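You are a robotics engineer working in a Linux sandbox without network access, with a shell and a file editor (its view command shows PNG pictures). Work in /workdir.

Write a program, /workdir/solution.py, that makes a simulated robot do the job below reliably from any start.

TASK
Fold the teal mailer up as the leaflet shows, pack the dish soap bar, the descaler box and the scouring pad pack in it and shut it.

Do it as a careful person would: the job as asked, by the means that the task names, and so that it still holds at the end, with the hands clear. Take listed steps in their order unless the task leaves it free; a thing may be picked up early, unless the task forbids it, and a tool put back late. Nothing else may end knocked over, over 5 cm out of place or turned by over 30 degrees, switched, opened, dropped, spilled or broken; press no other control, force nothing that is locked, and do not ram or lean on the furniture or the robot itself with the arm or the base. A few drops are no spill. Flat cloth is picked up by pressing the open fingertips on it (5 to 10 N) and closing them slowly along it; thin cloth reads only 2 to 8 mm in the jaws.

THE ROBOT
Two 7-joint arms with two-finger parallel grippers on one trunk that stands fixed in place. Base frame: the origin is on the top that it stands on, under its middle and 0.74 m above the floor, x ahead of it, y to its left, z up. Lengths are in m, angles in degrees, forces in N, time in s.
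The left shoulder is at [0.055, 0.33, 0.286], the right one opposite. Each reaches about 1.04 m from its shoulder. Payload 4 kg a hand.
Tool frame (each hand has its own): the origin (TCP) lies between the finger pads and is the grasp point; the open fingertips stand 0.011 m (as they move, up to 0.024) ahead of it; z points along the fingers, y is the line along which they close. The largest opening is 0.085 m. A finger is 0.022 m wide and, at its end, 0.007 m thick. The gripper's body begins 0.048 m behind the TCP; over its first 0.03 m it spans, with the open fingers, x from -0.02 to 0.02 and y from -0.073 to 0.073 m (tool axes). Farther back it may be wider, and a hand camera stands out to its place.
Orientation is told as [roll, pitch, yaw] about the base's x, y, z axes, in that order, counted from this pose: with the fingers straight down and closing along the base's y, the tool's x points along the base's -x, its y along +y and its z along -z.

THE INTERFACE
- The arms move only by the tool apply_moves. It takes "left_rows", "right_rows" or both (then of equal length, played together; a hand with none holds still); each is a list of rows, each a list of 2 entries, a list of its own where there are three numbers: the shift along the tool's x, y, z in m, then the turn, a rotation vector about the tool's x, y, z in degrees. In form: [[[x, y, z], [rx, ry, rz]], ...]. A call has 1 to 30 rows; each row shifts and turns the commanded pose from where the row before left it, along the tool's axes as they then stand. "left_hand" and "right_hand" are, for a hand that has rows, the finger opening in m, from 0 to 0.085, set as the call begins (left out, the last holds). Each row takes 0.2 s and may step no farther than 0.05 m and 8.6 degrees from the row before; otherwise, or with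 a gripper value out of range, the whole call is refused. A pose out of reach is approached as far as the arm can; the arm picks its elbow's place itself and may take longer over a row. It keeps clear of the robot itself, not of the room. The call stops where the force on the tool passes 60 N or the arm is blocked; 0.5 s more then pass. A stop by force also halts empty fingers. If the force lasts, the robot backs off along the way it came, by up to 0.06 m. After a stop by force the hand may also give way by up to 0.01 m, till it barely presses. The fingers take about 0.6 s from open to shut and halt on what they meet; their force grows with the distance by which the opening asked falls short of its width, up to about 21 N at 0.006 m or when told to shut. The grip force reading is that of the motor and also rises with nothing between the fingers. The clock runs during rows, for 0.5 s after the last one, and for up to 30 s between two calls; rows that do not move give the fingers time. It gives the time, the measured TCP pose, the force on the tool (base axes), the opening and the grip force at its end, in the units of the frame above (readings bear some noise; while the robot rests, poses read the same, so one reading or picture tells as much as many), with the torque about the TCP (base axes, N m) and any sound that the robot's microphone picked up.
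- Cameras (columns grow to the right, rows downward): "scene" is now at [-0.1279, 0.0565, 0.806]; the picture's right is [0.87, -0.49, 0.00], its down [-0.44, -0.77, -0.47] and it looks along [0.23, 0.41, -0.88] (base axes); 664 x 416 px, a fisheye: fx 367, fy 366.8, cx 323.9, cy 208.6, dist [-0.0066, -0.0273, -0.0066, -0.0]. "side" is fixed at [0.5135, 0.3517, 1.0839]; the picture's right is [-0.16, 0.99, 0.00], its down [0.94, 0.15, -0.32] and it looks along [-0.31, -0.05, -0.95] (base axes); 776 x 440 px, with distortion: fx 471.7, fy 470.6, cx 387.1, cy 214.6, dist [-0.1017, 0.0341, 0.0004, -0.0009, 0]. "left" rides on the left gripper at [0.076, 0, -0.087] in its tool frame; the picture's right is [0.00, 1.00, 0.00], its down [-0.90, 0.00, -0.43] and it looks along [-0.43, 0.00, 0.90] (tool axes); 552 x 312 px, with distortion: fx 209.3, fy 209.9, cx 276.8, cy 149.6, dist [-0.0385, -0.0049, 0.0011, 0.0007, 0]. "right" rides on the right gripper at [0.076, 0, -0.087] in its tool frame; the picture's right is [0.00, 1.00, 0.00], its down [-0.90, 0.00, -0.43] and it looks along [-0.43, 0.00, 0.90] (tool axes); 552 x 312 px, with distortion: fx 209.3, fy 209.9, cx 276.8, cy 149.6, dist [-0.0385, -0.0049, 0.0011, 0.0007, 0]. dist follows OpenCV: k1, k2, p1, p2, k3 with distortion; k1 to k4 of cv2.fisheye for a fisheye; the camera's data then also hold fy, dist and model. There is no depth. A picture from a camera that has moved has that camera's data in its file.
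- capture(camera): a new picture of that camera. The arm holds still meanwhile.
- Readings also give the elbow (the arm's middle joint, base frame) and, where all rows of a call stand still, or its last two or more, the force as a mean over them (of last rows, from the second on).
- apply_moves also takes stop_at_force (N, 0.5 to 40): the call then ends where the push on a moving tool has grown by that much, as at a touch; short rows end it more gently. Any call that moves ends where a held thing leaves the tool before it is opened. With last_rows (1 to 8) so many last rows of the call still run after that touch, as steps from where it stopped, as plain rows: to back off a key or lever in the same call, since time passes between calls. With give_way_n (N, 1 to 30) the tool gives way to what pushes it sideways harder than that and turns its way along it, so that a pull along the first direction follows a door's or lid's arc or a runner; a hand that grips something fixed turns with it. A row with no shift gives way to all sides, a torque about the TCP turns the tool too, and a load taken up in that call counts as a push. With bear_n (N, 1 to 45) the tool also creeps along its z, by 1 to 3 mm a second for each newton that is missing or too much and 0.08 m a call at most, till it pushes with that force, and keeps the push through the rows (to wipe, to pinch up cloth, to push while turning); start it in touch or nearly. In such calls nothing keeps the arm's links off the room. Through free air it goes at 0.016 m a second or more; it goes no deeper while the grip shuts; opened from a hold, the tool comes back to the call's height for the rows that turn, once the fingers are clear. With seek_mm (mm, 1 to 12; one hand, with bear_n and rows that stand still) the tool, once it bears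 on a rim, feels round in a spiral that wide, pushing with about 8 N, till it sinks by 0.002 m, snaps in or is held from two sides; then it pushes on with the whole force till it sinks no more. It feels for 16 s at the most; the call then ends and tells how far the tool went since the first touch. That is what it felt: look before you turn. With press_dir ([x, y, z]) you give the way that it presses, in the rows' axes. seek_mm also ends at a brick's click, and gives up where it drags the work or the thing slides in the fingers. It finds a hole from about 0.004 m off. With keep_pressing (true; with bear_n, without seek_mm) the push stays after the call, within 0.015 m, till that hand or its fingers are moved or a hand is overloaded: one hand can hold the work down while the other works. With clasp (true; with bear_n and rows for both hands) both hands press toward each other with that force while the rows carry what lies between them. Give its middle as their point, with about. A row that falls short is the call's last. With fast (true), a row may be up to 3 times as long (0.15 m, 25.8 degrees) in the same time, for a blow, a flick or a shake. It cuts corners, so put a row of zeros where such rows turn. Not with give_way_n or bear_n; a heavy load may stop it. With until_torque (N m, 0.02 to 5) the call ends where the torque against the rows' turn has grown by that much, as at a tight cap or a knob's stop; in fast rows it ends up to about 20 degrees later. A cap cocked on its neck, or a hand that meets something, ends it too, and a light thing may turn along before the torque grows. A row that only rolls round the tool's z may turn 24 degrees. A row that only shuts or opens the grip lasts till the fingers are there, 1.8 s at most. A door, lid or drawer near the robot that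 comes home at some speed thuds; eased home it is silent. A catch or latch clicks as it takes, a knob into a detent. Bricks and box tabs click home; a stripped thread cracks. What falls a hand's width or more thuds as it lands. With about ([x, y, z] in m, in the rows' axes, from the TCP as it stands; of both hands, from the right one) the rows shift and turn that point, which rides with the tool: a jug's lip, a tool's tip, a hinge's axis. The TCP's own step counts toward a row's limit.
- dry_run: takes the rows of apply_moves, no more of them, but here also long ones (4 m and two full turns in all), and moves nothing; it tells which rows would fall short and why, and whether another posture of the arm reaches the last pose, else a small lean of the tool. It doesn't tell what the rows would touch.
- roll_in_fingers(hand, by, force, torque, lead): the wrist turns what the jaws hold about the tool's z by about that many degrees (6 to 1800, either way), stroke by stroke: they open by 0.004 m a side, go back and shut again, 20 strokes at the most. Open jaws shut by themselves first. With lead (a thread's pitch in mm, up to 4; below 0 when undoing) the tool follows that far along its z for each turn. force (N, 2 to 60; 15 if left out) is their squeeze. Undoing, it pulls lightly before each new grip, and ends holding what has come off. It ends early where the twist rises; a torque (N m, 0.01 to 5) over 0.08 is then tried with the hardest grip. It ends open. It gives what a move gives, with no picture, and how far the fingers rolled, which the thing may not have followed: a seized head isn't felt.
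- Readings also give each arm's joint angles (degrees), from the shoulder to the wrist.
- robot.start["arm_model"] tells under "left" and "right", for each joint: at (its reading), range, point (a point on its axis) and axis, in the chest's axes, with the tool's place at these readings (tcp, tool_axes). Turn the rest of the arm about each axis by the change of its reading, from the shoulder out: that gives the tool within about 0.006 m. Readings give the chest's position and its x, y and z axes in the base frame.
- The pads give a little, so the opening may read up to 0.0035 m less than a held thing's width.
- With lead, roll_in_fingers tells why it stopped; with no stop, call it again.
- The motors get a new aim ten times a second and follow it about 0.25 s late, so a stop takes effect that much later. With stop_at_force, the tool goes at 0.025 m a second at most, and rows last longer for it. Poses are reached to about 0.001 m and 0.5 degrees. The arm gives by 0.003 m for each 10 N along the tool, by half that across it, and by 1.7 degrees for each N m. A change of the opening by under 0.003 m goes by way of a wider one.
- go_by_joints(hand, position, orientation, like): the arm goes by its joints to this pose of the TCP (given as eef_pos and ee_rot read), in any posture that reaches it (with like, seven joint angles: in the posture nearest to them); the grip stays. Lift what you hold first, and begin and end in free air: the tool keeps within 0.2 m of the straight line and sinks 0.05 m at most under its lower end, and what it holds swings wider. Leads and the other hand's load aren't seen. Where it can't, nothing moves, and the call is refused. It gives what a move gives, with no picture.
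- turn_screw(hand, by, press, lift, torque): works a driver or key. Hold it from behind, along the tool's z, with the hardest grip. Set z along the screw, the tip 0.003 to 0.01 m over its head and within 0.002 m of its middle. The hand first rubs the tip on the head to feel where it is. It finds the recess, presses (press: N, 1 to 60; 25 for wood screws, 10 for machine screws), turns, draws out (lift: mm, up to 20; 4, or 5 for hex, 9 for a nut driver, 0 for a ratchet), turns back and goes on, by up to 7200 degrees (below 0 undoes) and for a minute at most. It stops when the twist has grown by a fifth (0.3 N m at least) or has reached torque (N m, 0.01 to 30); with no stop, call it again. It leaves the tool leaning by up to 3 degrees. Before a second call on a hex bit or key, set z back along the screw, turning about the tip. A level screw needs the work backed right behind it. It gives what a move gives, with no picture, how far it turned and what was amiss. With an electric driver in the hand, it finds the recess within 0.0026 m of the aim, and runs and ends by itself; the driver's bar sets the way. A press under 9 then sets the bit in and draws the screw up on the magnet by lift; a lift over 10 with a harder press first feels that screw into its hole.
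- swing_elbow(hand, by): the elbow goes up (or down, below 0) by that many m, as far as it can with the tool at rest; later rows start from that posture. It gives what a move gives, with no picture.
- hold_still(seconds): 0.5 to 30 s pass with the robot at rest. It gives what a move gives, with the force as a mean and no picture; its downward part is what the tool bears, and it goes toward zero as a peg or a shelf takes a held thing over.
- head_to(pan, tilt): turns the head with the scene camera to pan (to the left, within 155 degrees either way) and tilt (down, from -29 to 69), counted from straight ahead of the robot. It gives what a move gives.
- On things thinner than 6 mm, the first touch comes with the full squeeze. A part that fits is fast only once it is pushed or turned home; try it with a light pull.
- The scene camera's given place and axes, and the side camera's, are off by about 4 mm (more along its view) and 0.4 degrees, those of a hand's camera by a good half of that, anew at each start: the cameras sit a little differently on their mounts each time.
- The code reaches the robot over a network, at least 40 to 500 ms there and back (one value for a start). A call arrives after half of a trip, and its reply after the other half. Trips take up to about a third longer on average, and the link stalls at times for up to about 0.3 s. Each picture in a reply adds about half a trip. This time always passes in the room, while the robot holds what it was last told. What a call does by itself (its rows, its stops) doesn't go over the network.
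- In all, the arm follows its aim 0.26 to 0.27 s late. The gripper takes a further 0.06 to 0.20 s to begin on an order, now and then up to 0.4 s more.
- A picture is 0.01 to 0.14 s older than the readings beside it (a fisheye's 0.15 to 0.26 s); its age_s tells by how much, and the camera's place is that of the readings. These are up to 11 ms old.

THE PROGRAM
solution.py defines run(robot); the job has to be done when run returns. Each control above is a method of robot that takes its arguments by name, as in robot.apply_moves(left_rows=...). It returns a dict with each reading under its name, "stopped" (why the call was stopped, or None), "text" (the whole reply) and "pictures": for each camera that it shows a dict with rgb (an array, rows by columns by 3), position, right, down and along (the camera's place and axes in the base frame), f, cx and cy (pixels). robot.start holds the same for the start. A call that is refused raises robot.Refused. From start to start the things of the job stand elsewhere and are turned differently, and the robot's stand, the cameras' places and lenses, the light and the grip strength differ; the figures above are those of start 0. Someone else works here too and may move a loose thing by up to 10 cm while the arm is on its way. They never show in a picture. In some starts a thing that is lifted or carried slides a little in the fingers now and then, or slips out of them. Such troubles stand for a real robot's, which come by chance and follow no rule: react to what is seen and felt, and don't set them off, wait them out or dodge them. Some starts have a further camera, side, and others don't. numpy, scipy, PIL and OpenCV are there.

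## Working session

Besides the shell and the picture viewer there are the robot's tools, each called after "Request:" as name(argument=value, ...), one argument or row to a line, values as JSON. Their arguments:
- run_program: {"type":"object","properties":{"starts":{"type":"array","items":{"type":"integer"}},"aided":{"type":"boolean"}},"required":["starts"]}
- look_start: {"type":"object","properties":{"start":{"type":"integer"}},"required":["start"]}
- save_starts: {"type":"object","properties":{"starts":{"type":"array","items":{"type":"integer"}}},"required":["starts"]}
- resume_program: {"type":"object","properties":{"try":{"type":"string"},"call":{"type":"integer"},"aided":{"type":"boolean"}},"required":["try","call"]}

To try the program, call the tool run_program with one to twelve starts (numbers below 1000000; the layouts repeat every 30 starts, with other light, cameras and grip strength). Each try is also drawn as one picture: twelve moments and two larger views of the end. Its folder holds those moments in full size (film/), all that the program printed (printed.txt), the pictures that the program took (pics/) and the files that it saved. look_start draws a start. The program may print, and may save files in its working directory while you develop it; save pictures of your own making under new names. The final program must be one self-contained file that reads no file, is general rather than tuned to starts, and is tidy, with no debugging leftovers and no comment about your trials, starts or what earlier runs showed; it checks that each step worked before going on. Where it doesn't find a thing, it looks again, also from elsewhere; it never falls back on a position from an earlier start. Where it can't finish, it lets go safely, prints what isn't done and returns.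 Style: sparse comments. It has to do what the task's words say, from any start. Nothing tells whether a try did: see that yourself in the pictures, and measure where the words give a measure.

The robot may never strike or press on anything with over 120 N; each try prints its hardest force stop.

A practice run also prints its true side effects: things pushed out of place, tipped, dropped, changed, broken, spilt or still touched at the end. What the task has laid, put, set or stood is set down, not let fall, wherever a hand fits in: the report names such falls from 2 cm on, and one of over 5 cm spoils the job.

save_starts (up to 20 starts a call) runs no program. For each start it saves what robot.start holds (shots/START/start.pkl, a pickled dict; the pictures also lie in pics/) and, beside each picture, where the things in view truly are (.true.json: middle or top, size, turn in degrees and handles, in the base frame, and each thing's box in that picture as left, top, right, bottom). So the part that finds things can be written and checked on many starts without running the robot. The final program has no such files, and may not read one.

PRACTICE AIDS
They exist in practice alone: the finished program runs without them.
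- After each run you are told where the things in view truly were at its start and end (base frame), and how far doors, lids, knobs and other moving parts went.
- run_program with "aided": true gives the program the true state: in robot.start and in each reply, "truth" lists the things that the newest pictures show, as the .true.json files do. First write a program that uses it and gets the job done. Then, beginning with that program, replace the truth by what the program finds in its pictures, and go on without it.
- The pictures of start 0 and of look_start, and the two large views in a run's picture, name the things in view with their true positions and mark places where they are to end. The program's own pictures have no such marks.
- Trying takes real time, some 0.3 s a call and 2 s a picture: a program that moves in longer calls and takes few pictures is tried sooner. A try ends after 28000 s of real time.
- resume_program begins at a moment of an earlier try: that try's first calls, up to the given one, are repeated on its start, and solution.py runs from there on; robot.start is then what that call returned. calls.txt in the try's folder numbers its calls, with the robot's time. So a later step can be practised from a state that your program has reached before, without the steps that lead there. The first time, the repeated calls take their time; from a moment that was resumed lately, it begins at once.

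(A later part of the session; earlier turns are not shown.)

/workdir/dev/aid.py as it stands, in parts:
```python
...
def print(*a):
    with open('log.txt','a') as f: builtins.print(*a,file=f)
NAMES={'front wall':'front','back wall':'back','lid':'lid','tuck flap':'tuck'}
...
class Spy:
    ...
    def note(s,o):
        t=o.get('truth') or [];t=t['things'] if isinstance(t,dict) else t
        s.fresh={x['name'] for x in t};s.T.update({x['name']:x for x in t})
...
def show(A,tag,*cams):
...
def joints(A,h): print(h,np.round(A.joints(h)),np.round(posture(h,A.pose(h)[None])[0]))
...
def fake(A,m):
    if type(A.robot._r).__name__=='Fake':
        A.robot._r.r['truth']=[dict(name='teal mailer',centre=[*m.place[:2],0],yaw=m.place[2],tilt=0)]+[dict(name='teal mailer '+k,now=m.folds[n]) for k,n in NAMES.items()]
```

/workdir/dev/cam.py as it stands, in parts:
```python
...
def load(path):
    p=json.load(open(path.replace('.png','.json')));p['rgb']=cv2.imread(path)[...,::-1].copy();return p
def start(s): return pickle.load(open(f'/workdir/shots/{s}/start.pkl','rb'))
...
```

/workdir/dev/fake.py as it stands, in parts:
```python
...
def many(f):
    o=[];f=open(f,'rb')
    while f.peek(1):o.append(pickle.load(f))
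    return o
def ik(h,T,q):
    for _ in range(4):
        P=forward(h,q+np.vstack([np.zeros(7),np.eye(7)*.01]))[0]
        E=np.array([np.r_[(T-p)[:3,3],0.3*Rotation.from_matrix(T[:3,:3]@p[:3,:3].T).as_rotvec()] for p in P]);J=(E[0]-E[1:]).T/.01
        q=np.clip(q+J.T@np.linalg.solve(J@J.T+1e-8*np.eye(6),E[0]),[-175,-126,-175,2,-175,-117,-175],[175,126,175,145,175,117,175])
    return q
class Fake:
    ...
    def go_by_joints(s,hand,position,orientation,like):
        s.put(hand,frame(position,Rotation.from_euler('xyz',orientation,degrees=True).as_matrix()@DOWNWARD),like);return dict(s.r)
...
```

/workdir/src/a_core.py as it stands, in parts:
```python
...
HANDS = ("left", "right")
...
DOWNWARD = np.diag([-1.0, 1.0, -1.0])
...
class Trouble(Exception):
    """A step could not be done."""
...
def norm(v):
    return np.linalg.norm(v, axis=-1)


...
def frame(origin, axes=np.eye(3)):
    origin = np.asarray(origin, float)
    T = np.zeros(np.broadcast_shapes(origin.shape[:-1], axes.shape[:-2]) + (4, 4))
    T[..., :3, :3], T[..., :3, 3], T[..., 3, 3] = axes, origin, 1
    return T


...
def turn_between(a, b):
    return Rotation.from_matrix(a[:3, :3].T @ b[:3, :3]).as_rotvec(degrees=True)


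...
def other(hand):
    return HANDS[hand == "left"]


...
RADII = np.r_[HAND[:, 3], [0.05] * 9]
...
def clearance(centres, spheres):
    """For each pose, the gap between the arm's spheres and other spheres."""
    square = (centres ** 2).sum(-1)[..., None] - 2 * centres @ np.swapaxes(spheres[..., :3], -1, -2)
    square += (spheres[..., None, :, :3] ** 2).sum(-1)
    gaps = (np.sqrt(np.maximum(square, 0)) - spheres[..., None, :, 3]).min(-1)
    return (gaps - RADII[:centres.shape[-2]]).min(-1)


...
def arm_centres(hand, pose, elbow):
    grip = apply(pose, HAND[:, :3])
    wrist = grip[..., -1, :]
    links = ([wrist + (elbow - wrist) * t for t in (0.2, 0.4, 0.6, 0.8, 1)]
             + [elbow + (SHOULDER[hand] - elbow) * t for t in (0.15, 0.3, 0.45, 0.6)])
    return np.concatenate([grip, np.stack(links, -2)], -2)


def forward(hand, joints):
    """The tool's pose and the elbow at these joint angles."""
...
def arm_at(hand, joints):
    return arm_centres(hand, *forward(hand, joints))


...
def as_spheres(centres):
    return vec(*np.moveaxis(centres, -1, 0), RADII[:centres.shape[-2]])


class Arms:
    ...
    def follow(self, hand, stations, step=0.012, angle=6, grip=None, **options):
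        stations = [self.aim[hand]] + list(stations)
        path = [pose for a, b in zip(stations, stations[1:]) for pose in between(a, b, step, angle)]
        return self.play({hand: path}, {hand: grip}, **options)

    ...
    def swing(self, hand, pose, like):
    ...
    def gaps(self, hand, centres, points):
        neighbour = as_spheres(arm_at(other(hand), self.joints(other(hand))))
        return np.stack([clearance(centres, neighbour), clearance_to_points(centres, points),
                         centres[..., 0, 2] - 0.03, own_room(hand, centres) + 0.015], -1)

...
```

```bash
cd /workdir && cat src/a_core.py
```

```text
"""Folds the teal mailer, packs the three goods into it and shuts it."""
import cv2
import numpy as np
from scipy.optimize import least_squares
from scipy.spatial import cKDTree
from scipy.spatial.transform import Rotation

HANDS = ("left", "right")
UP = np.array([0.0, 0.0, 1.0])
DOWNWARD = np.diag([-1.0, 1.0, -1.0])
TIP = 0.024


class Trouble(Exception):
    """A step could not be done."""


def sin(a):
    return np.sin(np.radians(a))


def cos(a):
    return np.cos(np.radians(a))


def wrap(a):
    return (a + 180) % 360 - 180


def heading(v):
    return np.degrees(np.arctan2(v[..., 1], v[..., 0]))


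def norm(v):
    return np.linalg.norm(v, axis=-1)


def unit(v):
    v = np.asarray(v, float)
    return v / np.maximum(norm(v), 1e-12)[..., None]


def vec(*parts):
    return np.stack(np.broadcast_arrays(*parts), -1).astype(float)


def rot(vector):
    vector = np.asarray(vector, float)
    return Rotation.from_rotvec(vector.reshape(-1, 3), degrees=True).as_matrix().reshape(*vector.shape, 3)


def frame(origin, axes=np.eye(3)):
    origin = np.asarray(origin, float)
    T = np.zeros(np.broadcast_shapes(origin.shape[:-1], axes.shape[:-2]) + (4, 4))
    T[..., :3, :3], T[..., :3, 3], T[..., 3, 3] = axes, origin, 1
    return T


def lying(place):
    place = np.asarray(place, float)
    return frame(place * [1, 1, 0], rot(place * [0, 0, 1]))


def apply(T, points):
    return np.asarray(points) @ np.swapaxes(T[..., :3, :3], -1, -2) + T[..., None, :3, 3]


def turn_between(a, b):
    return Rotation.from_matrix(a[:3, :3].T @ b[:3, :3]).as_rotvec(degrees=True)


def between(a, b, step, angle=6):
    shift, turn = (b - a)[:3, 3], turn_between(a, b)
    n = int(np.ceil(max(norm(shift) / step, norm(turn) / angle, 1)))
    t = np.arange(1, n + 1)[:, None] / n
    return frame(a[:3, 3] + shift * t, a[:3, :3] @ rot(turn * t))


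def hand_at(point, lean=(0, 0), camera=0, by=(0, 0, TIP)):
    """The pose with the tool's point `by` on a point (mm), the wrist leaning so and the camera on that side."""
    lean = np.asarray(lean, float)
    R = rot(vec(-lean[..., 1], lean[..., 0], 0)) @ rot(vec(0, 0, np.add(camera, 180))) @ DOWNWARD
    return frame(np.asarray(point) / 1000 - R @ by, R)


def poke(point, normal, lean, camera):
    """The pose in which the shut fingertips touch a face with this outward normal."""
    pose = hand_at(point, lean, camera)
    return frame(normal * (np.abs(normal @ pose[:3, :2]) @ [0.011, 0.0065])) @ pose


def other(hand):
    return HANDS[hand == "left"]


# ---------------------------------------------------------------- the mailer
# Flat blank in mm: u to the right, v towards the lid. name: parent, hinge point, hinge axis, outline.

def blank():
    def band(u, v0, v1):
        return [(-u, v0), (u, v0), (u, v1), (-u, v1)]

    panels = {
        "base": (None, (0, 0), (1, 0), band(93.4, -52.5, 52.5)),
        "front": ("base", (0, -52.5), (-1, 0), band(90, -125, -52.5)),
        "back": ("base", (0, 52.5), (1, 0), band(90, 52.5, 125)),
        "lid": ("back", (0, 125), (1, 0), band(82, 125, 227)),
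        "tuck": ("lid", (0, 227), (1, 0), band(80, 227, 292)),
    }
    ear = [(90, 56), (136.6, 56), (136.6, 107), (113, 121.5), (90, 121.5)]
    halves = {
        "front ear": ("front", 90, [(u, -v) for u, v in ear[::-1]]),
        "back ear": ("back", 90, ear),
        "wing": ("lid", 82, [(82, 128), (120, 143), (144, 172), (144, 198), (120, 218), (82, 225)]),
        "side": ("base", 93.4, [(93.4, -53.5), (166.3, -53.5), (166.3, 53.5), (93.4, 53.5)]),
        "top": ("side", 166.3, [(166.3, -53.5), (173.1, -53.5), (173.1, 53.5), (166.3, 53.5)]),
        "inner": ("top", 173.1, [(173.1, -49), (243, -46.5), (243, 46.5), (173.1, 49)]),
    }
    for s in (1, -1):
        for name, (parent, hinge, outline) in halves.items():
            panels[name, s] = ((parent, s) if parent in halves else parent, (s * hinge, 0), (0, -s),
                               [(s * u, v) for u, v in outline[::s]])
    return panels


def scatter(outline, step=18):
    corners = np.array(outline, np.float32)
    rim = [a + (b - a) * t for a, b in zip(corners, np.roll(corners, -1, 0))
           for t in np.arange(0, 1, 1 / np.ceil(norm(b - a) / step))]
    (u0, v0), (u1, v1) = corners.min(0), corners.max(0)
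    inside = [(u, v) for u in np.arange(u0, u1, step) for v in np.arange(v0, v1, step)
              if cv2.pointPolygonTest(corners, (float(u), float(v)), True) > step / 3]
    return np.array(rim + inside)


PANELS = blank()
SPOTS = {name: scatter(panel[3]) for name, panel in PANELS.items()}


class Mailer:
    """Where the mailer lies and how far each crease is bent."""

    def __init__(self, place, folds=None):
        self.place = np.array(place, float)
        self.folds = dict.fromkeys(PANELS, 0.0) | (folds or {})
        self.frame = lying(self.place)
        self.axes = self.frame[:3, :3]

    def bent(self, folds):
        return Mailer(self.place, self.folds | folds)

    def moved(self, place):
        return Mailer(place, self.folds)

    def at(self, u, v, z):
        return self.frame[:3, 3] + self.axes @ [u, v, z] / 1000

    def local(self, point):
        return (point - self.frame[:3, 3]) @ self.axes * 1000

    def frames(self):
        frames = {None: self.frame @ frame([0, 0, 0.0015])}
        for name, (parent, hinge, axis, _) in PANELS.items():
            bend, hinge = rot(np.r_[axis, 0] * self.folds[name]), np.r_[hinge, 0] / 1000
            frames[name] = frames[parent] @ frame(hinge - bend @ hinge, bend)
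        return frames

    def cloud(self, names=PANELS, above=0.008):
        frames = self.frames()
        points = np.vstack([apply(frames[n], vec(*SPOTS[n].T, 0) / 1000) for n in names])
        return points[points[:, 2] > above]


# ---------------------------------------------------------------- the arms, as chains of spheres

SHOULDER = {"left": np.array([0.06, 0.33, 0.286]), "right": np.array([0.06, -0.33, 0.286])}
UPPER_ARM, FOREARM, WRIST = 0.421, 0.314, 0.31
STOPS = np.array([165, 120, 165, 141, 165, 112, 165])
HAND = np.array([[0, 0, 0.014, 0.011], [0, 0, -0.008, 0.014], [0, 0.015, -0.035, 0.02], [0, -0.015, -0.035, 0.02],
                 [0, 0.045, -0.07, 0.026], [0, -0.045, -0.07, 0.026], [0, 0, -0.085, 0.04], [0.078, 0, -0.1, 0.034],
                 [0.05, 0, -0.18, 0.04]] + [[0, 0, -z, 0.047] for z in (0.12, 0.17, 0.22, 0.27, WRIST)])
RADII = np.r_[HAND[:, 3], [0.05] * 9]
MAST = np.array([[0, 0, z, 0.05] for z in (0, 0.04, 0.08)] + [[0, 0, 0.82, 0.13]]
                + [[-0.02, 0, z, 0.04] for z in np.arange(0.12, 0.75, 0.05)])
STAND = {h: np.array([[*SHOULDER[h][:2], z, 0.048] for z in np.arange(0, 0.3, 0.045)]) for h in HANDS}


def clearance(centres, spheres):
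    """For each pose, the gap between the arm's spheres and other spheres."""
    square = (centres ** 2).sum(-1)[..., None] - 2 * centres @ np.swapaxes(spheres[..., :3], -1, -2)
    square += (spheres[..., None, :, :3] ** 2).sum(-1)
    gaps = (np.sqrt(np.maximum(square, 0)) - spheres[..., None, :, 3]).min(-1)
    return (gaps - RADII[:centres.shape[-2]]).min(-1)


def clearance_to_points(centres, points, first=0):
    if not len(points):
        return np.ones(centres.shape[:-2])
    gaps = cKDTree(points).query(centres[..., first:, :], distance_upper_bound=0.15)[0]
    return (np.minimum(gaps, 0.15) - RADII[first:centres.shape[-2]]).min(-1)


def posture(hand, path):
    """Joint angles along a path, with the elbow up and the wrist as far from its stops as can be."""
    R = path[..., :3, :3]
    to_wrist = path[..., :3, 3] - WRIST * R[..., 2] - SHOULDER[hand]
    reach = np.clip(norm(to_wrist), 0.11, 0.734)
    pan = heading(to_wrist)
    bend = np.degrees(np.arccos((reach ** 2 - UPPER_ARM ** 2 - FOREARM ** 2) / (2 * UPPER_ARM * FOREARM)))
    dip = np.degrees(np.arccos(unit(to_wrist)[..., 2]) - np.arcsin(FOREARM * sin(bend) / reach))
    fore, across = vec(cos(pan) * sin(dip + bend), sin(pan) * sin(dip + bend), cos(dip + bend)), vec(-sin(pan), cos(pan), 0)
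    M = np.stack([np.cross(across, fore), across, fore], -2) @ R
    raw = heading(M[..., :, 2])
    twist = np.unwrap(raw, period=180)
    roll = np.unwrap(raw - twist - heading(M[..., 2, :]), period=360)
    nod = np.degrees(np.arccos(np.clip(M[..., 2, 2], -1, 1))) * cos(twist - raw)

    def centred(a):
        return a - 360 * np.round((a.max(-1) + a.min(-1)) / 720)[..., None]

    one, two = (vec(-pan, dip, 0, bend, centred(twist + flip), nod * cos(flip), centred(roll + flip)) for flip in (0, 180))
    strain = [(np.abs(q[..., 4::2]) - [20, 0]).max((-1, -2), keepdims=True) for q in (one, two)]
    return np.where(strain[0] <= strain[1], one, two)


def arm_centres(hand, pose, elbow):
    grip = apply(pose, HAND[:, :3])
    wrist = grip[..., -1, :]
    links = ([wrist + (elbow - wrist) * t for t in (0.2, 0.4, 0.6, 0.8, 1)]
             + [elbow + (SHOULDER[hand] - elbow) * t for t in (0.15, 0.3, 0.45, 0.6)])
    return np.concatenate([grip, np.stack(links, -2)], -2)


def forward(hand, joints):
    """The tool's pose and the elbow at these joint angles."""
    q = np.moveaxis(np.asarray(joints, float), -1, 0)
    upper = rot(vec(0, 0, -q[0])) @ rot(vec(0, q[1], 0))
    fore = upper @ rot(vec(0, 0, q[2])) @ rot(vec(0, q[3], 0))
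    tool = fore @ rot(vec(0, 0, q[4])) @ rot(vec(0, q[5], 0)) @ rot(vec(0, 0, q[6] + 180))
    elbow = SHOULDER[hand] + UPPER_ARM * upper[..., 2]
    return frame(elbow + FOREARM * fore[..., 2] + WRIST * tool[..., 2], tool), elbow


def arm_at(hand, joints):
    return arm_centres(hand, *forward(hand, joints))


def own_room(hand, centres):
    grip = centres[..., :len(HAND), :]
    return np.min([clearance(grip, STAND[hand]), clearance(centres, np.vstack([MAST, STAND[other(hand)]])),
                   (grip[..., 4:, 2] - HAND[4:, 3]).min(-1) + 0.01], 0)


def arm_shape(hand, path):
    """Sphere centres of the arm along a path, and how much room (m) it has to its limits in each pose."""
    q = posture(hand, path)
    elbow = SHOULDER[hand] + UPPER_ARM * vec(cos(q[..., 0]) * sin(q[..., 1]), -sin(q[..., 0]) * sin(q[..., 1]), cos(q[..., 1]))
    centres = arm_centres(hand, path, elbow)
    reach = norm(centres[..., len(HAND) - 1, :] - SHOULDER[hand])
    spare = ([185, 115, 165] - np.abs(q[..., 4:])).min(-1)
    return centres, np.min([reach - 0.25, 0.725 - reach, spare * 0.002, own_room(hand, centres)], 0)


def as_spheres(centres):
    return vec(*np.moveaxis(centres, -1, 0), RADII[:centres.shape[-2]])


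class Arms:
    """Moves the two arms by absolute poses."""

    def __init__(self, robot):
        self.robot, self.reading = robot, robot.start
        self.aim = {h: self.pose(h) for h in HANDS}

    def pose(self, hand):
        R = Rotation.from_euler("xyz", self.reading[hand + "_ee_rot"], degrees=True).as_matrix()
        return frame(self.reading[hand + "_eef_pos"], R @ DOWNWARD)

    def joints(self, hand):
        return np.array(self.reading[hand + "_joint angles"])

    def force(self, hand):
        return np.array(self.reading.get(hand + "_mean force", self.reading[hand + "_wrist_force"]))

    def opening(self, hand):
        return self.reading[hand + "_gripper_width"]

    def play(self, paths, grips=None, **options):
        """Plays one pose a row for each hand given. Tells whether it ran to the end."""
        count = max(map(len, paths.values()))
        rows = {}
        for hand, path in paths.items():
            path = [self.aim[hand]] + list(path) + [path[-1]] * (count - len(path))
            rows[hand] = [[((b - a)[:3, 3] @ a[:3, :3]).tolist(), turn_between(a, b).tolist()]
                          for a, b in zip(path, path[1:])]
            self.aim[hand] = path[-1]
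        grips = {hand + "_hand": float(g) for hand, g in (grips or {}).items() if g is not None}
        for i in range(0, count, 30):
            self.reading = self.robot.apply_moves(
                **{hand + "_rows": r[i:i + 30] for hand, r in rows.items()}, **grips, **options)
            grips = {}
            if self.reading["stopped"]:
                break
        stopped = self.reading["stopped"]
        for hand in paths:
            if stopped or "bear_n" in options:
                self.aim[hand] = self.pose(hand)
            elif norm((self.pose(hand) - self.aim[hand])[:3, 3]) > 0.015:
                self.aim[hand] = self.pose(hand)
                raise Trouble(f"the {hand} arm fell short of its aim")
        if stopped and ("limit" in stopped or "blocked" in stopped):
            raise Trouble(stopped)
        return not stopped

    def follow(self, hand, stations, step=0.012, angle=6, grip=None, **options):
        stations = [self.aim[hand]] + list(stations)
        path = [pose for a, b in zip(stations, stations[1:]) for pose in between(a, b, step, angle)]
        return self.play({hand: path}, {hand: grip}, **options)

    def shift(self, hand, by, step=0.012, **options):
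        return self.follow(hand, [frame(by) @ self.aim[hand]], step, **options)

    def wait(self, hand, rows=4, grip=None, **options):
        return self.play({hand: [self.aim[hand]] * rows}, {hand: grip}, **options)

    def feel(self, hand, by, force=3, step=0.001):
        """Tells whether the hand touched something on this way."""
        return not self.shift(hand, by, step, stop_at_force=force)

    def swing(self, hand, pose, like):
        angles = Rotation.from_matrix(pose[:3, :3] @ DOWNWARD).as_euler("xyz", degrees=True)
        try:
            self.reading = self.robot.go_by_joints(hand=hand, position=pose[:3, 3].tolist(),
                                                   orientation=angles.tolist(), like=like.tolist())
        except self.robot.Refused as refusal:
            raise Trouble(f"the {hand} arm can't go there: {refusal}") from None
        self.aim[hand] = self.pose(hand) if self.reading["stopped"] else pose
        if self.reading["stopped"]:
            raise Trouble(self.reading["stopped"])

    def gaps(self, hand, centres, points):
        neighbour = as_spheres(arm_at(other(hand), self.joints(other(hand))))
        return np.stack([clearance(centres, neighbour), clearance_to_points(centres, points),
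                         centres[..., 0, 2] - 0.03, own_room(hand, centres) + 0.015], -1)

    def way_out(self, hand, pose, points):
        """A pose in free air that a straight move joins to this one."""
        ways = unit([UP, -pose[:3, 2]] + [[cos(a), sin(a), z] for a in range(0, 360, 30) for z in (0.25, 1, 2.5)])
        lengths = np.arange(0, 0.2, 0.015)
        poses = frame(ways[:, None] * lengths[:, None]) @ pose
        centres, room = arm_shape(hand, poses)
        gaps = np.minimum(np.concatenate([self.gaps(hand, centres, points), room[..., None] + 0.04], -1), 0.05)
        squeeze = np.maximum.accumulate(np.maximum(np.minimum(gaps[:, :1], 0.02) - gaps, 0).max(-1), 1)
        return poses.reshape(-1, 4, 4)[np.argmax(gaps.min(-1) - 5 * squeeze - 0.05 * lengths)]

    def ease(self, hand):
        """Takes a downward push off."""
        for _ in range(4):
            push = self.force(hand)[2]
            if push < 4:
                break
            self.aim[hand] = self.pose(hand)
            self.shift(hand, UP * min(0.0004 * push + 0.002, 0.014), 0.007)
            self.aim[hand] = self.pose(hand)

    def leave(self, hand, points):
        self.ease(hand)
        self.follow(hand, [self.way_out(hand, self.aim[hand], points)], 0.03)

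    def travel(self, hand, path, points, grip=None):
        """Goes round the other arm, the mast and these points to where a path begins, in a posture that suits it."""
        self.leave(hand, points)
        entry = self.way_out(hand, path[0], points)
        start, end = self.joints(hand), posture(hand, np.array([entry, *path]))[0]
        wanted = min(self.gaps(hand, arm_at(hand, [start, end]), points).min() - 0.005, 0.03)

        def lack(vias):
            stops = np.array([start, *vias, end])
            legs = arm_at(hand, np.linspace(stops[:-1], stops[1:], 20))
            tips = legs[..., 0, :]
            return max(wanted - self.gaps(hand, legs, points).min(), (tips[[0, -1]].min(0) - tips)[..., 2].max() - 0.04,
                       norm(tips - np.linspace(tips[0], tips[-1], 20)).max() - 0.17)

        rng = np.random.default_rng(0)
        best = lack([]), []
        for count in (1, 2, 2, 3, 3):
            vias = np.linspace(start, end, count + 2)[1:-1]
            least = lack(vias)
            for _ in range(120):
                if best[0] <= 0:
                    break
                trial = np.clip(vias + rng.normal(0, rng.choice([4, 10, 20]), vias.shape), -STOPS, STOPS)
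                least, vias = min((least, vias), (lack(trial), trial), key=lambda way: way[0])
                best = min(best, (least, vias), key=lambda way: way[0])
        if best[0] > 0.02:
            raise Trouble(f"no free way for the {hand} arm")
        for via in best[1]:
            self.swing(hand, forward(hand, via)[0], via)
        self.swing(hand, entry, end)
        way_in = (entry - path[0])[:3, 3]
        self.follow(hand, [entry] * 2 + [frame(way_in * t) @ path[0] for t in (0.2, 0.06, 0)], 0.025, grip=grip)
```

```bash
cd /workdir && cat dev/aid.py dev/steps.py dev/e21.py dev/mk dev/log
```

```text
import builtins, time, pickle
def print(*a):
    with open('log.txt','a') as f: builtins.print(*a,file=f)
NAMES={'front wall':'front','back wall':'back','lid':'lid','tuck flap':'tuck'}
for s_,w_ in((1,'right'),(-1,'left')):
    for a_,b_ in(('front ear',)*2,('back ear',)*2,('lid wing','wing'),('outer wall','side'),('wall top','top'),('inner wall','inner')): NAMES[w_+' '+a_]=(b_,s_)
short=lambda n:n[:2] if isinstance(n,str) else ''.join(w[0] for w in n[0].split())+'+-'[n[1]<0]
class Spy:
    def __init__(s,r):
        s._r=r;s.start=r.start;s.Refused=r.Refused;s.T={};s.fresh=set();s.note(r.start);s.n=0;pickle.dump({a:b for a,b in r.start.items() if a!='pictures'},open('start.pkl','wb'))
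    def note(s,o):
        t=o.get('truth') or [];t=t['things'] if isinstance(t,dict) else t
        s.fresh={x['name'] for x in t};s.T.update({x['name']:x for x in t})
    def __getattr__(s,k):
        def f(**kw):
            o=getattr(s._r,k)(**kw);s.note(o);s.n+=1
            if k!='capture':pickle.dump({a:b for a,b in o.items() if a not in('pictures','truth')},open('readings.pkl','ab'))
            for l in o['text'].split('\n'):
                if k!='capture' and not l.startswith(('left_','right_','time_s','chest','head','stops so far','left joints','right joints')) and 'as at a touch' not in l and not('stop_at_force' in kw and l.startswith('stopped')):print('   >>',l[:150])
            return o
        return f
    def mailer(s):
        m=s.T['teal mailer'];return Mailer([*m['centre'][:2],m['yaw']],{n:s.T['teal mailer '+k]['now'] for k,n in NAMES.items() if 'teal mailer '+k in s.T})
def show(A,tag,*cams):
    r=A.robot;fresh=set(r.fresh)
    for c in cams: r.capture(camera=c);fresh|=r.fresh
    if 'teal mailer' not in r.T: return print(tag,A.reading['time_s'])
    pickle.dump(r.T,open('truth.pkl','ab'));m=r.mailer();t=r.T['teal mailer'];f=lambda h:','.join(f'{x:.1f}' for x in m.axes.T@A.force(h))
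    now={short(n):round(m.folds[n]) for k,n in NAMES.items() if 'teal mailer '+k in fresh}
    ch=' '.join(f'{k}={v}' for k,v in now.items() if abs(v-show.old.get(k,0))>1 or (cams and abs(v)>2))
    show.old.update({k:v for k,v in now.items() if abs(v-show.old.get(k,0))>1})
    print(tag,f"#{r.n} t{A.reading['time_s']:.0f} L{f('left')} R{f('right')} M{m.place[0]*1e3:.0f},{m.place[1]*1e3:.0f},{m.place[2]:.0f}"+(f" tilt{t['tilt']}" if t['tilt'] else ''),ch)
    return m
show.old={}
def holder(A,h,m,points,centres):
    c=[(P,l,az,psi) for P in points for l,az in [(0,0)]+[(l,az) for l in (15,30,45) for az in range(0,360,30)] for psi in range(0,360,45)]
    P,l,az,psi=(np.array(x,float) for x in zip(*c));poses=m.frame@hand_at(P,vec(l*cos(az),l*sin(az)),psi)
    C,room=arm_shape(h,poses[:,None]);C,room=C[:,0],room[:,0]
    sc=np.min([room,clearance(C,as_spheres(centres).reshape(-1,4)),clearance_to_points(C,m.cloud())+0.01,room*0+0.035],0)-l*0.0003
    i=sc.argmax();print('holder',h,round(sc[i],3),P[i],l[i],az[i],psi[i]);return poses[i]
def hold(A,h,pose,m,n=30):
    A.travel(h,[frame(UP*0.008)@pose],m.cloud(),0);A.wait(h,10,bear_n=n,keep_pressing=True,press_dir=list(-pose[2,:3]))
def slide(A,h,m,place,u=35,cam=180):
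    G=hand_at((u,-52.5,26),(0,0),cam);path=lying(np.linspace(m.place,place,int(max(abs(place[2]-m.place[2])/5,12))))@G
    A.travel(h,[m.frame@hand_at((u,-55,85),(0,0),cam),*path],m.cloud(),0.04);A.follow(h,path[:1]);A.wait(h,4,0)
    A.play({h:path});A.wait(h,3,0.03);A.shift(h,UP*0.07,0.03)
    return m.moved(place)
def joints(A,h): print(h,np.round(A.joints(h)),np.round(posture(h,A.pose(h)[None])[0]))
def room(h,path): print('room',h,np.round(arm_shape(h,np.array(path))[1],3))
def guard(f):
    def run(robot):
        try:f(Arms(Spy(robot)))
        except Exception as e:
            import traceback;print(repr(e),[(x.name,x.lineno) for x in traceback.extract_tb(e.__traceback__)][1:])
    return run
def fake(A,m):
    if type(A.robot._r).__name__=='Fake':
        A.robot._r.r['truth']=[dict(name='teal mailer',centre=[*m.place[:2],0],yaw=m.place[2],tilt=0)]+[dict(name='teal mailer '+k,now=m.folds[n]) for k,n in NAMES.items()]
def ear_path(s,sv,wall,top=125):
    def pose(fold,r=37,z=28):
        tilt=np.interp(fold,[0,40,90,150],[wall,88,88,75]);n=vec(s*sin(fold),sv*cos(fold),0);az=np.interp(fold,[0,60],[12,0])
        point=vec(s*(90+r*cos(fold)),sv*(52.5+z*cos(tilt)/sin(tilt)-r*sin(fold)),z)+1.5*n
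        return poke(point,n,(58*s*cos(az),58*sin(az)),270) if sv>0 else poke(point,n,15*n[:2],heading(n)+180)
    path=[pose(-28,42)]+[pose(a) for a in np.linspace(-15,top,15)]
    return np.array(path+[frame([s*0.07,0,0.02])@path[-1]])
def raise_path(s,lean=30):
    F=lambda w,z,l=0:hand_at((s*w,-8,z),(s*l,0),90-90*s,(-0.011,0,TIP))
    P=lambda r,a:F(93.4+r*cos(a),1.5+r*sin(a),lean)
    G=lambda w,z,l:hand_at((s*w,-4,z),(s*l,0),90-90*s,(0.011,0,TIP))
    up=[F(250,8),F(243,0),F(242,0),F(241.5,2),F(240.5,6),F(239,12)]+[F(173.1+70*cos(a)+1.5*sin(a),58*sin(a)) for a in range(25,86,10)]
    lift=[F(182,50,20),F(179,14,lean)]+[P(85,a) for a in(12,20,30,40,50,60)]+[P(72,62),P(60,70),P(60,80),P(60,88)]
    roll=[F(106,80,20),G(110,114,15),G(80,114,8),G(62,100,0),G(48,80,0),G(54,58,0),G(65,38,-4),G(76,30,-7),G(84,28,-8)]
    out=[G(65,38,-4),G(54,58,0),G(52,80,0),G(60,115,0)]
    return [np.array(x) for x in(up,lift,roll,out)]
def lock_path(s):
    O=lambda w,z,l:hand_at((s*w,0,z),(s*l,0),270,(0,-s*0.025,0.021))
    return np.array([O(175,56,38),O(140,56,38),O(97,56,30),O(97,50,10),O(115,36,0),O(115,14,0)])
def ear(A,h,m,s,sv):
    P=m.frame@ear_path(s,sv,m.folds['back' if sv>0 else 'front']);room(h,P[::3])
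    A.travel(h,P,m.cloud(),0);A.follow(h,P[1:-1],0.02,8);A.wait(h,8);show(A,'dwell');A.follow(h,P[-1:]);return show(A,'ear','scene',h)
def side(A,h,m,s):
    up,lift,roll,out=(m.frame@x for x in raise_path(s));P=np.vstack([up,lift,roll]);room(h,P[::3])
    A.travel(h,P,m.cloud(),0);A.feel(h,-UP*0.01);A.feel(h,m.axes@[-s*0.012,0,0],4)
    d=frame((A.aim[h]-up[1])[:3,3]);print(np.round(d[:3,3]*1000,1))
    A.play({h:d@up[2:]});A.follow(h,d@lift);A.wait(h,5);show(A,'in','scene')
    A.follow(h,roll,0.01,4);A.wait(h,8);show(A,'rolled',h);A.follow(h,out);return show(A,'out','scene',h)
def lock(A,h,m,s):
    P=m.frame@lock_path(s);room(h,P);A.travel(h,P,m.bent({('side',s):50,('top',s):35,('inner',s):70}).cloud(),0.05);A.follow(h,P[1:-1],0.01,4)
    A.wait(h,4,0.011);A.follow(h,P[-1:],0.005);show(A,f'low {A.opening(h)}',h)
    for n,g in((20,None),(35,None),(35,0.025)):A.wait(h,10,g,bear_n=n);show(A,f'press {n} {A.pose(h)[2,3]-0.024:.4f}',h)
    A.ease(h);A.shift(h,UP*0.08,0.02);return show(A,'locked','scene',h)
def upright(A,h,m,sv,u=0):
    n=vec(0,sv,0);P=m.frame@np.array([poke((u,sv*v,55),n,(0,sv*(40 if sv>0 else 10)),90*sv) for v in(92,52)]);room(h,P)
    A.travel(h,P,m.cloud(),0);A.follow(h,P[1:],0.006);A.wait(h);show(A,'pushed','scene',h);A.follow(h,P[:1]);return show(A,'upright','scene',h)
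@guard
def run(A):
    m=show(A,'start','scene','left')
    m=upright(A,'left',m,-1,-40);m=upright(A,'left',m,1,-30)
    A.travel('right',[m.frame@hand_at((200,60,120),(0,0),0)],m.cloud())
    G=lambda z:hand_at((-90,-10,z),(0,0),270);place=(0.32,0.05,-90);fake(A,m.moved(place));P=lying(np.linspace(m.place,place,8))@G(45)
    A.travel('left',[m.frame@G(90),*P],m.cloud(),0.03);A.follow('left',P[:1]);A.wait('left',4,0);A.play({'left':P});m=show(A,'moved','scene')
    m=ear(A,'right',m,1,1);m=ear(A,'right',m,1,-1);m=side(A,'right',m,1);m=lock(A,'right',m,1)
#!/bin/bash
cd /workdir; cat src/a_core.py dev/aid.py dev/steps.py dev/$1.py > solution.py
#!/bin/bash
d=$(ls -d /workdir/runs/* | sort -V | tail -${1:-1} | head -1); echo $d $(tail -1 $d/calls.txt | cut -c1-30); cut -c1-220 $d/log.txt | head -${2:-50}
```

```bash
cd /workdir && python3 - <<'E'
import re
s=open('src/a_core.py').read()
a=s.index('    def swing(self'); b=s.index('    def gaps(self')
s=s[:a]+'''    def swing(self, hand, joints, pose=None, splits=2):
        """Goes by the joints; a refused leg is halved, and at last followed in rows."""
        pose = forward(hand, joints)[0] if pose is None else pose
        angles = Rotation.from_matrix(pose[:3, :3] @ DOWNWARD).as_euler("xyz", degrees=True)
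        try:
            self.reading = self.robot.go_by_joints(hand=hand, position=pose[:3, 3].tolist(),
                                                   orientation=angles.tolist(), like=joints.tolist())
        except self.robot.Refused:
            if not splits:
                return self.follow(hand, [*forward(hand, np.linspace(self.joints(hand), joints, 6))[0][1:-1], pose], 0.03, 8)
            self.swing(hand, (self.joints(hand) + joints) / 2, None, splits - 1)
            return self.swing(hand, joints, pose, splits - 1)
        self.aim[hand] = self.pose(hand) if self.reading["stopped"] else pose
        if self.reading["stopped"]:
            raise Trouble(self.reading["stopped"])

'''+s[b:]
s=s.replace('''            self.swing(hand, forward(hand, via)[0], via)
        self.swing(hand, entry, end)''','''            self.swing(hand, via)
        self.swing(hand, end, entry)''')
open('src/a_core.py','w').write(s)
s=open('dev/aid.py').read()
s=s.replace('''            o=getattr(s._r,k)(**kw);s.note(o);s.n+=1
''','''            try:o=getattr(s._r,k)(**kw)
            except s.Refused as e:
                print('   REFUSED',k,str(e)[:100],np.round(kw.get('like',[])));raise
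            s.note(o);s.n+=1
''')
open('dev/aid.py','w').write(s)
s=open('dev/e21.py').read()
s=s.replace("    m=show(A,'start','scene','left')","    seed(A,{'front':68,'back':66,'lid':17,'tuck':-15,('side',-1):90,('top',-1):80,('inner',-1):99,('front ear',-1):90,('back ear',-1):90});m=show(A,'start','scene','left')")
open('dev/e21.py','w').write(s)
E
cat >> dev/aid.py <<'E'
def seed(A,folds):
    for k,n in NAMES.items():
        if n in folds: A.robot.T.setdefault('teal mailer '+k,dict(now=folds[n]))
E
dev/mk e21; python3 dev/fake.py 036_start20 | tail -30; cat dev/fake.py | head -40
```

```text
# kinematic stand-in: python3 dev/fake.py RUN [end]   (state at that run's beginning, or end)
import sys,os,glob,pickle,time
g={};exec(compile(open('/workdir/solution.py').read(),'solution.py','exec'),g);globals().update({k:v for k,v in g.items() if k not in('print','run')})
def many(f):
    o=[];f=open(f,'rb')
    while f.peek(1):o.append(pickle.load(f))
    return o
def ik(h,T,q):
    for _ in range(4):
        P=forward(h,q+np.vstack([np.zeros(7),np.eye(7)*.01]))[0]
        E=np.array([np.r_[(T-p)[:3,3],0.3*Rotation.from_matrix(T[:3,:3]@p[:3,:3].T).as_rotvec()] for p in P]);J=(E[0]-E[1:]).T/.01
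        q=np.clip(q+J.T@np.linalg.solve(J@J.T+1e-8*np.eye(6),E[0]),[-175,-126,-175,2,-175,-117,-175],[175,126,175,145,175,117,175])
    return q
class Fake:
    class Refused(Exception):pass
    def __init__(s,r,truth):
        s.r=dict(r,stopped=None,text='time_s',truth=list(truth.values()));s.start=dict(s.r)
    def put(s,h,T,q):
        q=ik(h,T,np.array(q,float));F=forward(h,q)[0]
        s.r.update({h+'_eef_pos':F[:3,3],h+'_ee_rot':Rotation.from_matrix(F[:3,:3]@DOWNWARD).as_euler('xyz',degrees=True),h+'_joint angles':q})
    def apply_moves(s,**k):
        for h in HANDS:
            T=frame(s.r[h+'_eef_pos'],Rotation.from_euler('xyz',s.r[h+'_ee_rot'],degrees=True).as_matrix()@DOWNWARD)
            for a,b in k.get(h+'_rows',[]):
                assert norm(a)<=.05 and norm(b)<=8.6,(a,b)
                T=T@frame(a,rot(b));s.put(h,T,s.r[h+'_joint angles'])
            if h+'_hand' in k:s.r[h+'_gripper_width']=max(k[h+'_hand'],.003)
        return dict(s.r)
    def go_by_joints(s,hand,position,orientation,like):
        s.put(hand,frame(position,Rotation.from_euler('xyz',orientation,degrees=True).as_matrix()@DOWNWARD),like);return dict(s.r)
    def __getattr__(s,k): return lambda **kw:dict(s.r)
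if __name__=='__main__':
    d=glob.glob('/workdir/runs/%03d_*'%int(sys.argv[1]))[0];end=len(sys.argv)>2
    os.makedirs('/tmp/fk',exist_ok=True);os.chdir('/tmp/fk');os.system('rm -f *')
    t=time.time();g['run'](Fake(many(d+'/readings.pkl')[-1] if end else many(d+'/start.pkl')[0],many(d+'/truth.pkl')[-end]))
    print(round(time.time()-t,1),'s');os.system("grep -v ' #[0-9]* t' log.txt | cut -c1-200")Traceback (most recent call last):
  File "/workdir/dev/fake.py", line 33, in <module>
    d=glob.glob('/workdir/runs/%03d_*'%int(sys.argv[1]))[0];end=len(sys.argv)>2
                                       ~~~^^^^^^^^^^^^^
ValueError: invalid literal for int() with base 10: '036_start20'
```

Request:
resume_program(
  try="035_start20",
  call=310,
  aided=true,
)

```text
start 20: the program ran to its end; ended at 627 s after 8 calls; force stops 0; side effects: sink parcel is still touched; picture: runs/037_start20/film.png
truly, at the start (base frame, m): teal mailer middle [0.253, -0.019, 0.002], turned 93.0 degrees; dish soap bar middle [0.254, 0.475, 0.009], turned 57.0 degrees; teal mailer inside top [0.249, -0.02, 0.003], turned 93.0 degrees; descaler box middle [-0.003, 0.202, 0.008], turned 38.0 degrees; scouring pad pack middle [0.221, 0.384, 0.008], turned -179.0 degrees; teal mailer front wall middle [0.342, -0.015, 0.002], turned to -0.0 degrees (shut 90.0, open 0.0); teal mailer right front ear middle [0.335, 0.098, 0.002], turned to -0.0 degrees (shut 90.0, open 0.0); teal mailer left front ear middle [0.346, -0.128, 0.002], turned to -0.0 degrees (shut 90.0, open 0.0); teal mailer right outer wall middle [0.247, 0.11, 0.002], turned to -0.0 degrees (shut 90.0, open 0.0); teal mailer right wall top middle [0.245, 0.15, 0.002], turned to 0.0 degrees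 (shut 90.0, open 0.0); teal mailer left outer wall middle [0.26, -0.149, 0.002], turned to -0.0 degrees (shut 90.0, open 0.0); teal mailer back wall middle [0.164, -0.024, 0.002], turned to -0.0 degrees (shut 90.0, open 0.0); teal mailer right inner wall middle [0.243, 0.189, 0.002], turned to 0.0 degrees (shut 90.0, open 0.0); teal mailer right back ear middle [0.16, 0.089, 0.002], turned to 0.0 degrees (shut 90.0, open 0.0); teal mailer left wall top middle [0.262, -0.189, 0.002], turned to 0.0 degrees (shut 90.0, open 0.0); teal mailer left back ear middle [0.171, -0.137, 0.002], turned to 0.0 degrees (shut 90.0, open 0.0)
truly, at the end (base frame, m): teal mailer middle [0.321, -0.042, 0.002], turned -89.0 degrees; dish soap bar middle [0.254, 0.475, 0.009], turned 57.0 degrees; teal mailer inside top [0.325, -0.041, 0.003], turned -89.0 degrees; descaler box middle [-0.003, 0.202, 0.008], turned 38.0 degrees; scouring pad pack middle [0.221, 0.384, 0.008], turned -179.0 degrees; teal mailer right outer wall middle [0.322, -0.172, 0.002], turned to 0.4 degrees (shut 90.0, open 0.0); teal mailer right front ear middle [0.255, -0.156, 0.033], turned to -5.3 degrees (shut 90.0, open 0.0); teal mailer right back ear middle [0.39, -0.154, 0.033], turned to -1.0 degrees (shut 90.0, open 0.0); teal mailer right wall top middle [0.323, -0.211, 0.002], turned to 0.3 degrees (shut 90.0, open 0.0); teal mailer front wall middle [0.254, -0.042, 0.035], turned to 67.9 degrees (shut 90.0, open 0.0); teal mailer back wall middle [0.388, -0.041, 0.035], turned to 65.6 degrees (shut 90.0, open 0.0); teal mailer right lid wing middle [0.411, -0.149, 0.118], turned to 0.8 degrees (shut 90.0, open 0.0); teal mailer right inner wall middle [0.324, -0.251, 0.003], turned to -0.1 degrees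 (shut 90.0, open 0.0); teal mailer tuck flap middle [0.429, -0.04, 0.199], turned to -14.7 degrees (shut 90.0, open 0.0); teal mailer lid middle [0.41, -0.04, 0.119], turned to 16.9 degrees (shut 90.0, open 0.0); teal mailer left inner wall middle [0.319, 0.045, 0.04], turned to 99.1 degrees (shut 90.0, open 0.0)
truly, parts that move: teal mailer front wall turns from 90 (shut) to 0 (open) degrees: -0 at the start, -0 to 67.9 on the way, 67.9 at the end; teal mailer right front ear turns from 90 (shut) to 0 (open) degrees: -0 at the start, -5.3 to -0 on the way, -5.3 at the end; teal mailer left front ear turns from 90 (shut) to 0 (open) degrees: -0 at the start, -0 to 89.2 on the way, 89.2 at the end; teal mailer right outer wall turns from 90 (shut) to 0 (open) degrees: -0 at the start, -0 to 0.4 on the way, 0.4 at the end; teal mailer right wall top turns from 90 (shut) to 0 (open) degrees: 0 at the start, 0 to 0.3 on the way, 0.3 at the end; teal mailer left outer wall turns from 90 (shut) to 0 (open) degrees: -0 at the start, -0 to 89.3 on the way, 89.3 at the end; teal mailer back wall turns from 90 (shut) to 0 (open) degrees: -0 at the start, -0 to 65.6 on the way, 65.6 at the end; teal mailer right inner wall turns from 90 (shut) to 0 (open) degrees: 0 at the start, -0.1 to 0 on the way, -0.1 at the end
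```

```bash
cd /workdir && dev/log
```

```text
/workdir/runs/037_start20 315 626.8 s apply_moves
start #2 t622 L0.8,-0.1,0.2 R-1.0,-0.8,34.4 M321,-42,-89 fr=68 fe+=-5 fe-=89 be-=89 s-=89 t-=80 i-=99
room left [0.062 0.078]
   REFUSED go_by_joints it found no way there; nothing moved [ 71.  11.  14. 118.  65. -10.  17.]
   REFUSED go_by_joints it found no way there; nothing moved [ 74.  18.  27. 116. 112. -30.  -5.]
   REFUSED go_by_joints it found no way there; nothing moved [ 74.  18.  27. 116. 112. -30.  -5.]
   >> left hand out of reach, approached as far as the arm can: row 3 (row 3: the arm would meet the other arm; short by 0.006 m and 1.0 degrees)
Trouble('the left arm fell short of its aim') [('run', 512), ('upright', 508), ('travel', 403), ('swing', 340), ('swing', 341), ('swing', 339), ('follow', 318), ('play', 310)]
```

```bash
cd /workdir && cat > /tmp/t.py <<'E'
import sys;sys.path.insert(0,'dev');sys.argv=['x']
from fake import *
np.set_printoptions(precision=3,suppress=True)
R=many('runs/037_start20/readings.pkl');r=R[-1]
for h in HANDS:
    print(h,r[h+'_joint angles'],r[h+'_eef_pos'],r[h+'_ee_rot'],r[h+'_elbow'],forward(h,r[h+'_joint angles'])[0][:3,3],forward(h,r[h+'_joint angles'])[1])
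a=arm_at('left',r['left_joint angles']);b=arm_at('right',r['right_joint angles'])
D=norm(a[:,None]-b)-RADII[:,None]-RADII;i,j=np.unravel_index(D.argmin(),D.shape);print(D.min(),i,j,a[i],b[j],clearance(a,as_spheres(b)))
E
python3 /tmp/t.py; ls runs/037_start20/film
```

```text
left [73.3, 17.8, 28.4, 115.8, 125.7, -34.0, -11.6] [0.2966, -0.1084, 0.2145] [-31.6, 1.0, 5.9] [0.107, 0.204, 0.6841] [ 0.294 -0.103  0.217] [0.097 0.207 0.687]
right [7.0, 37.6, -25.5, 135.9, 39.1, 2.1, 114.4] [0.3205, -0.1194, 0.0256] [15.8, -0.5, -0.1] [0.3115, -0.3047, 0.6216] [ 0.324 -0.541  0.022] [ 0.315 -0.361  0.62 ]
0.22176993746287837 5 22 [ 0.296 -0.105  0.3  ] [ 0.162 -0.343  0.419] 0.2217699374628784
00_620s.png
01_620s.png
02_620s.png
03_622s.png
04_622s.png
05_622s.png
06_622s.png
07_622s.png
08_622s.png
09_627s.png
10_627s.png
11_627s.png
```

View /workdir/runs/037_start20/film.png

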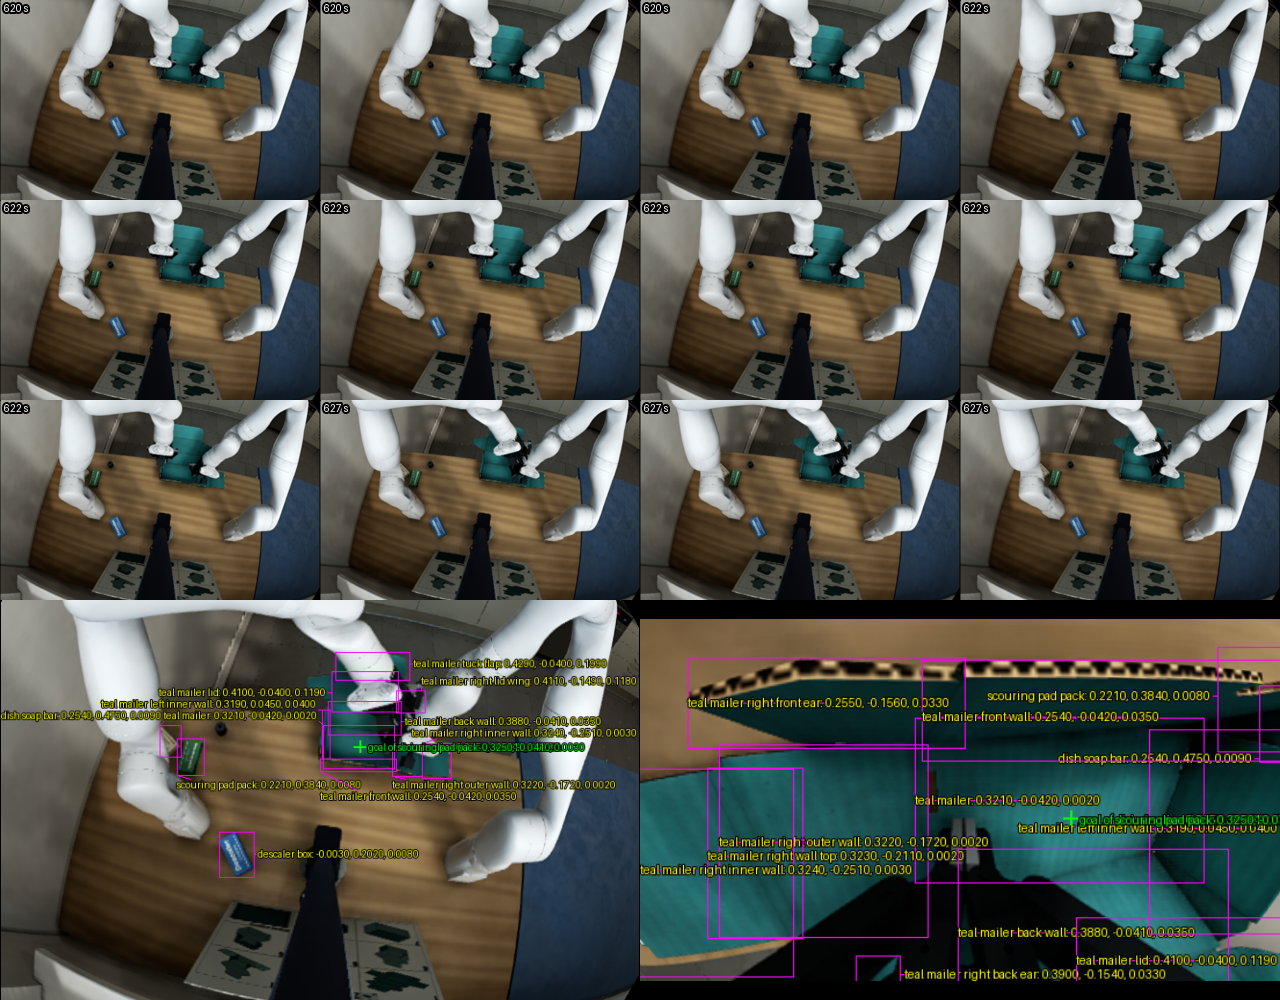

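```bash
cd /workdir && cat > /tmp/t.py <<'E'
import sys;sys.path.insert(0,'dev');sys.argv=['x']
from fake import *
np.set_printoptions(precision=3,suppress=True)
S={'left':np.ones(7),'right':np.array([-1,1,-1,1,-1,1,-1])}
rs=[pickle.load(open(f'shots/{i}/start.pkl','rb')) for i in range(40)]+many('runs/037_start20/readings.pkl')
for h in HANDS:
    e=[]
    for r in rs:
        T,el=forward(h,np.array(r[h+'_joint angles'])*S[h]);P=frame(r[h+'_eef_pos'],Rotation.from_euler('xyz',r[h+'_ee_rot'],degrees=True).as_matrix()@DOWNWARD)
        e.append([norm((T-P)[:3,3]),norm(turn_between(T,P)),norm(el-r[h+'_elbow'])])
    print(h,np.max(e,0),np.mean(e,0))
print([ (j['at'],j['range'],np.round(j['axis'],2).tolist()) for j in rs[0]['arm_model']['right']['joints']])
E
python3 /tmp/t.py
```

```text
left [0.016 0.164 0.014] [0.007 0.076 0.008]
right [0.018 0.156 0.015] [0.01  0.083 0.009]Traceback (most recent call last):
  File "/tmp/t.py", line 12, in <module>
    print([ (j['at'],j['range'],np.round(j['axis'],2).tolist()) for j in rs[0]['arm_model']['right']['joints']])
                                                                         ~~~~~~~~~~~~~~~~~~~~~~~~~~~^^^^^^^^^^
KeyError: 'joints'
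```

```bash
cd /workdir && python3 - <<'E'
s=open('src/a_core.py').read()
s=s.replace('''STOPS = np.array''','''SENSE = {"left": np.ones(7), "right": np.array([-1, 1, -1, 1, -1, 1, -1])}
STOPS = np.array''')
s=s.replace('''return np.array(self.reading[hand + "_joint angles"])''','''return SENSE[hand] * self.reading[hand + "_joint angles"]

    def spheres(self, hand):
        return as_spheres(arm_centres(hand, self.pose(hand), np.array(self.reading[hand + "_elbow"])))''')
s=s.replace('''like=joints.tolist())''','''like=(SENSE[hand] * joints).tolist())''')
s=s.replace('''        neighbour = as_spheres(arm_at(other(hand), self.joints(other(hand))))
        return np.stack([clearance(centres, neighbour),''','''        return np.stack([clearance(centres, self.spheres(other(hand))),''')
open('src/a_core.py','w').write(s)
s=open('dev/fake.py').read()
s=s.replace("q=ik(h,T,np.array(q,float));","q=ik(h,T,np.array(q,float)*SENSE[h]);").replace("h+'_joint angles':q}","h+'_joint angles':q*SENSE[h],h+'_elbow':forward(h,q)[1]}")
open('dev/fake.py','w').write(s)
E
dev/mk e21; python3 dev/fake.py 36 | tail -30
```

```text
room left [0.062 0.078]
room left [0.033 0.047]
room right [0.024 0.024 0.024 0.024 0.024 0.024]
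room right [0.064 0.023 0.008 0.029 0.075 0.098]
room right [0.01  0.01  0.01  0.01  0.01  0.004 0.012 0.021 0.03  0.072 0.044 0.03 ]
[ 0.  5. -2.]
room right [0.015 0.02  0.053 0.046 0.01  0.01 ]
1.7 s
```

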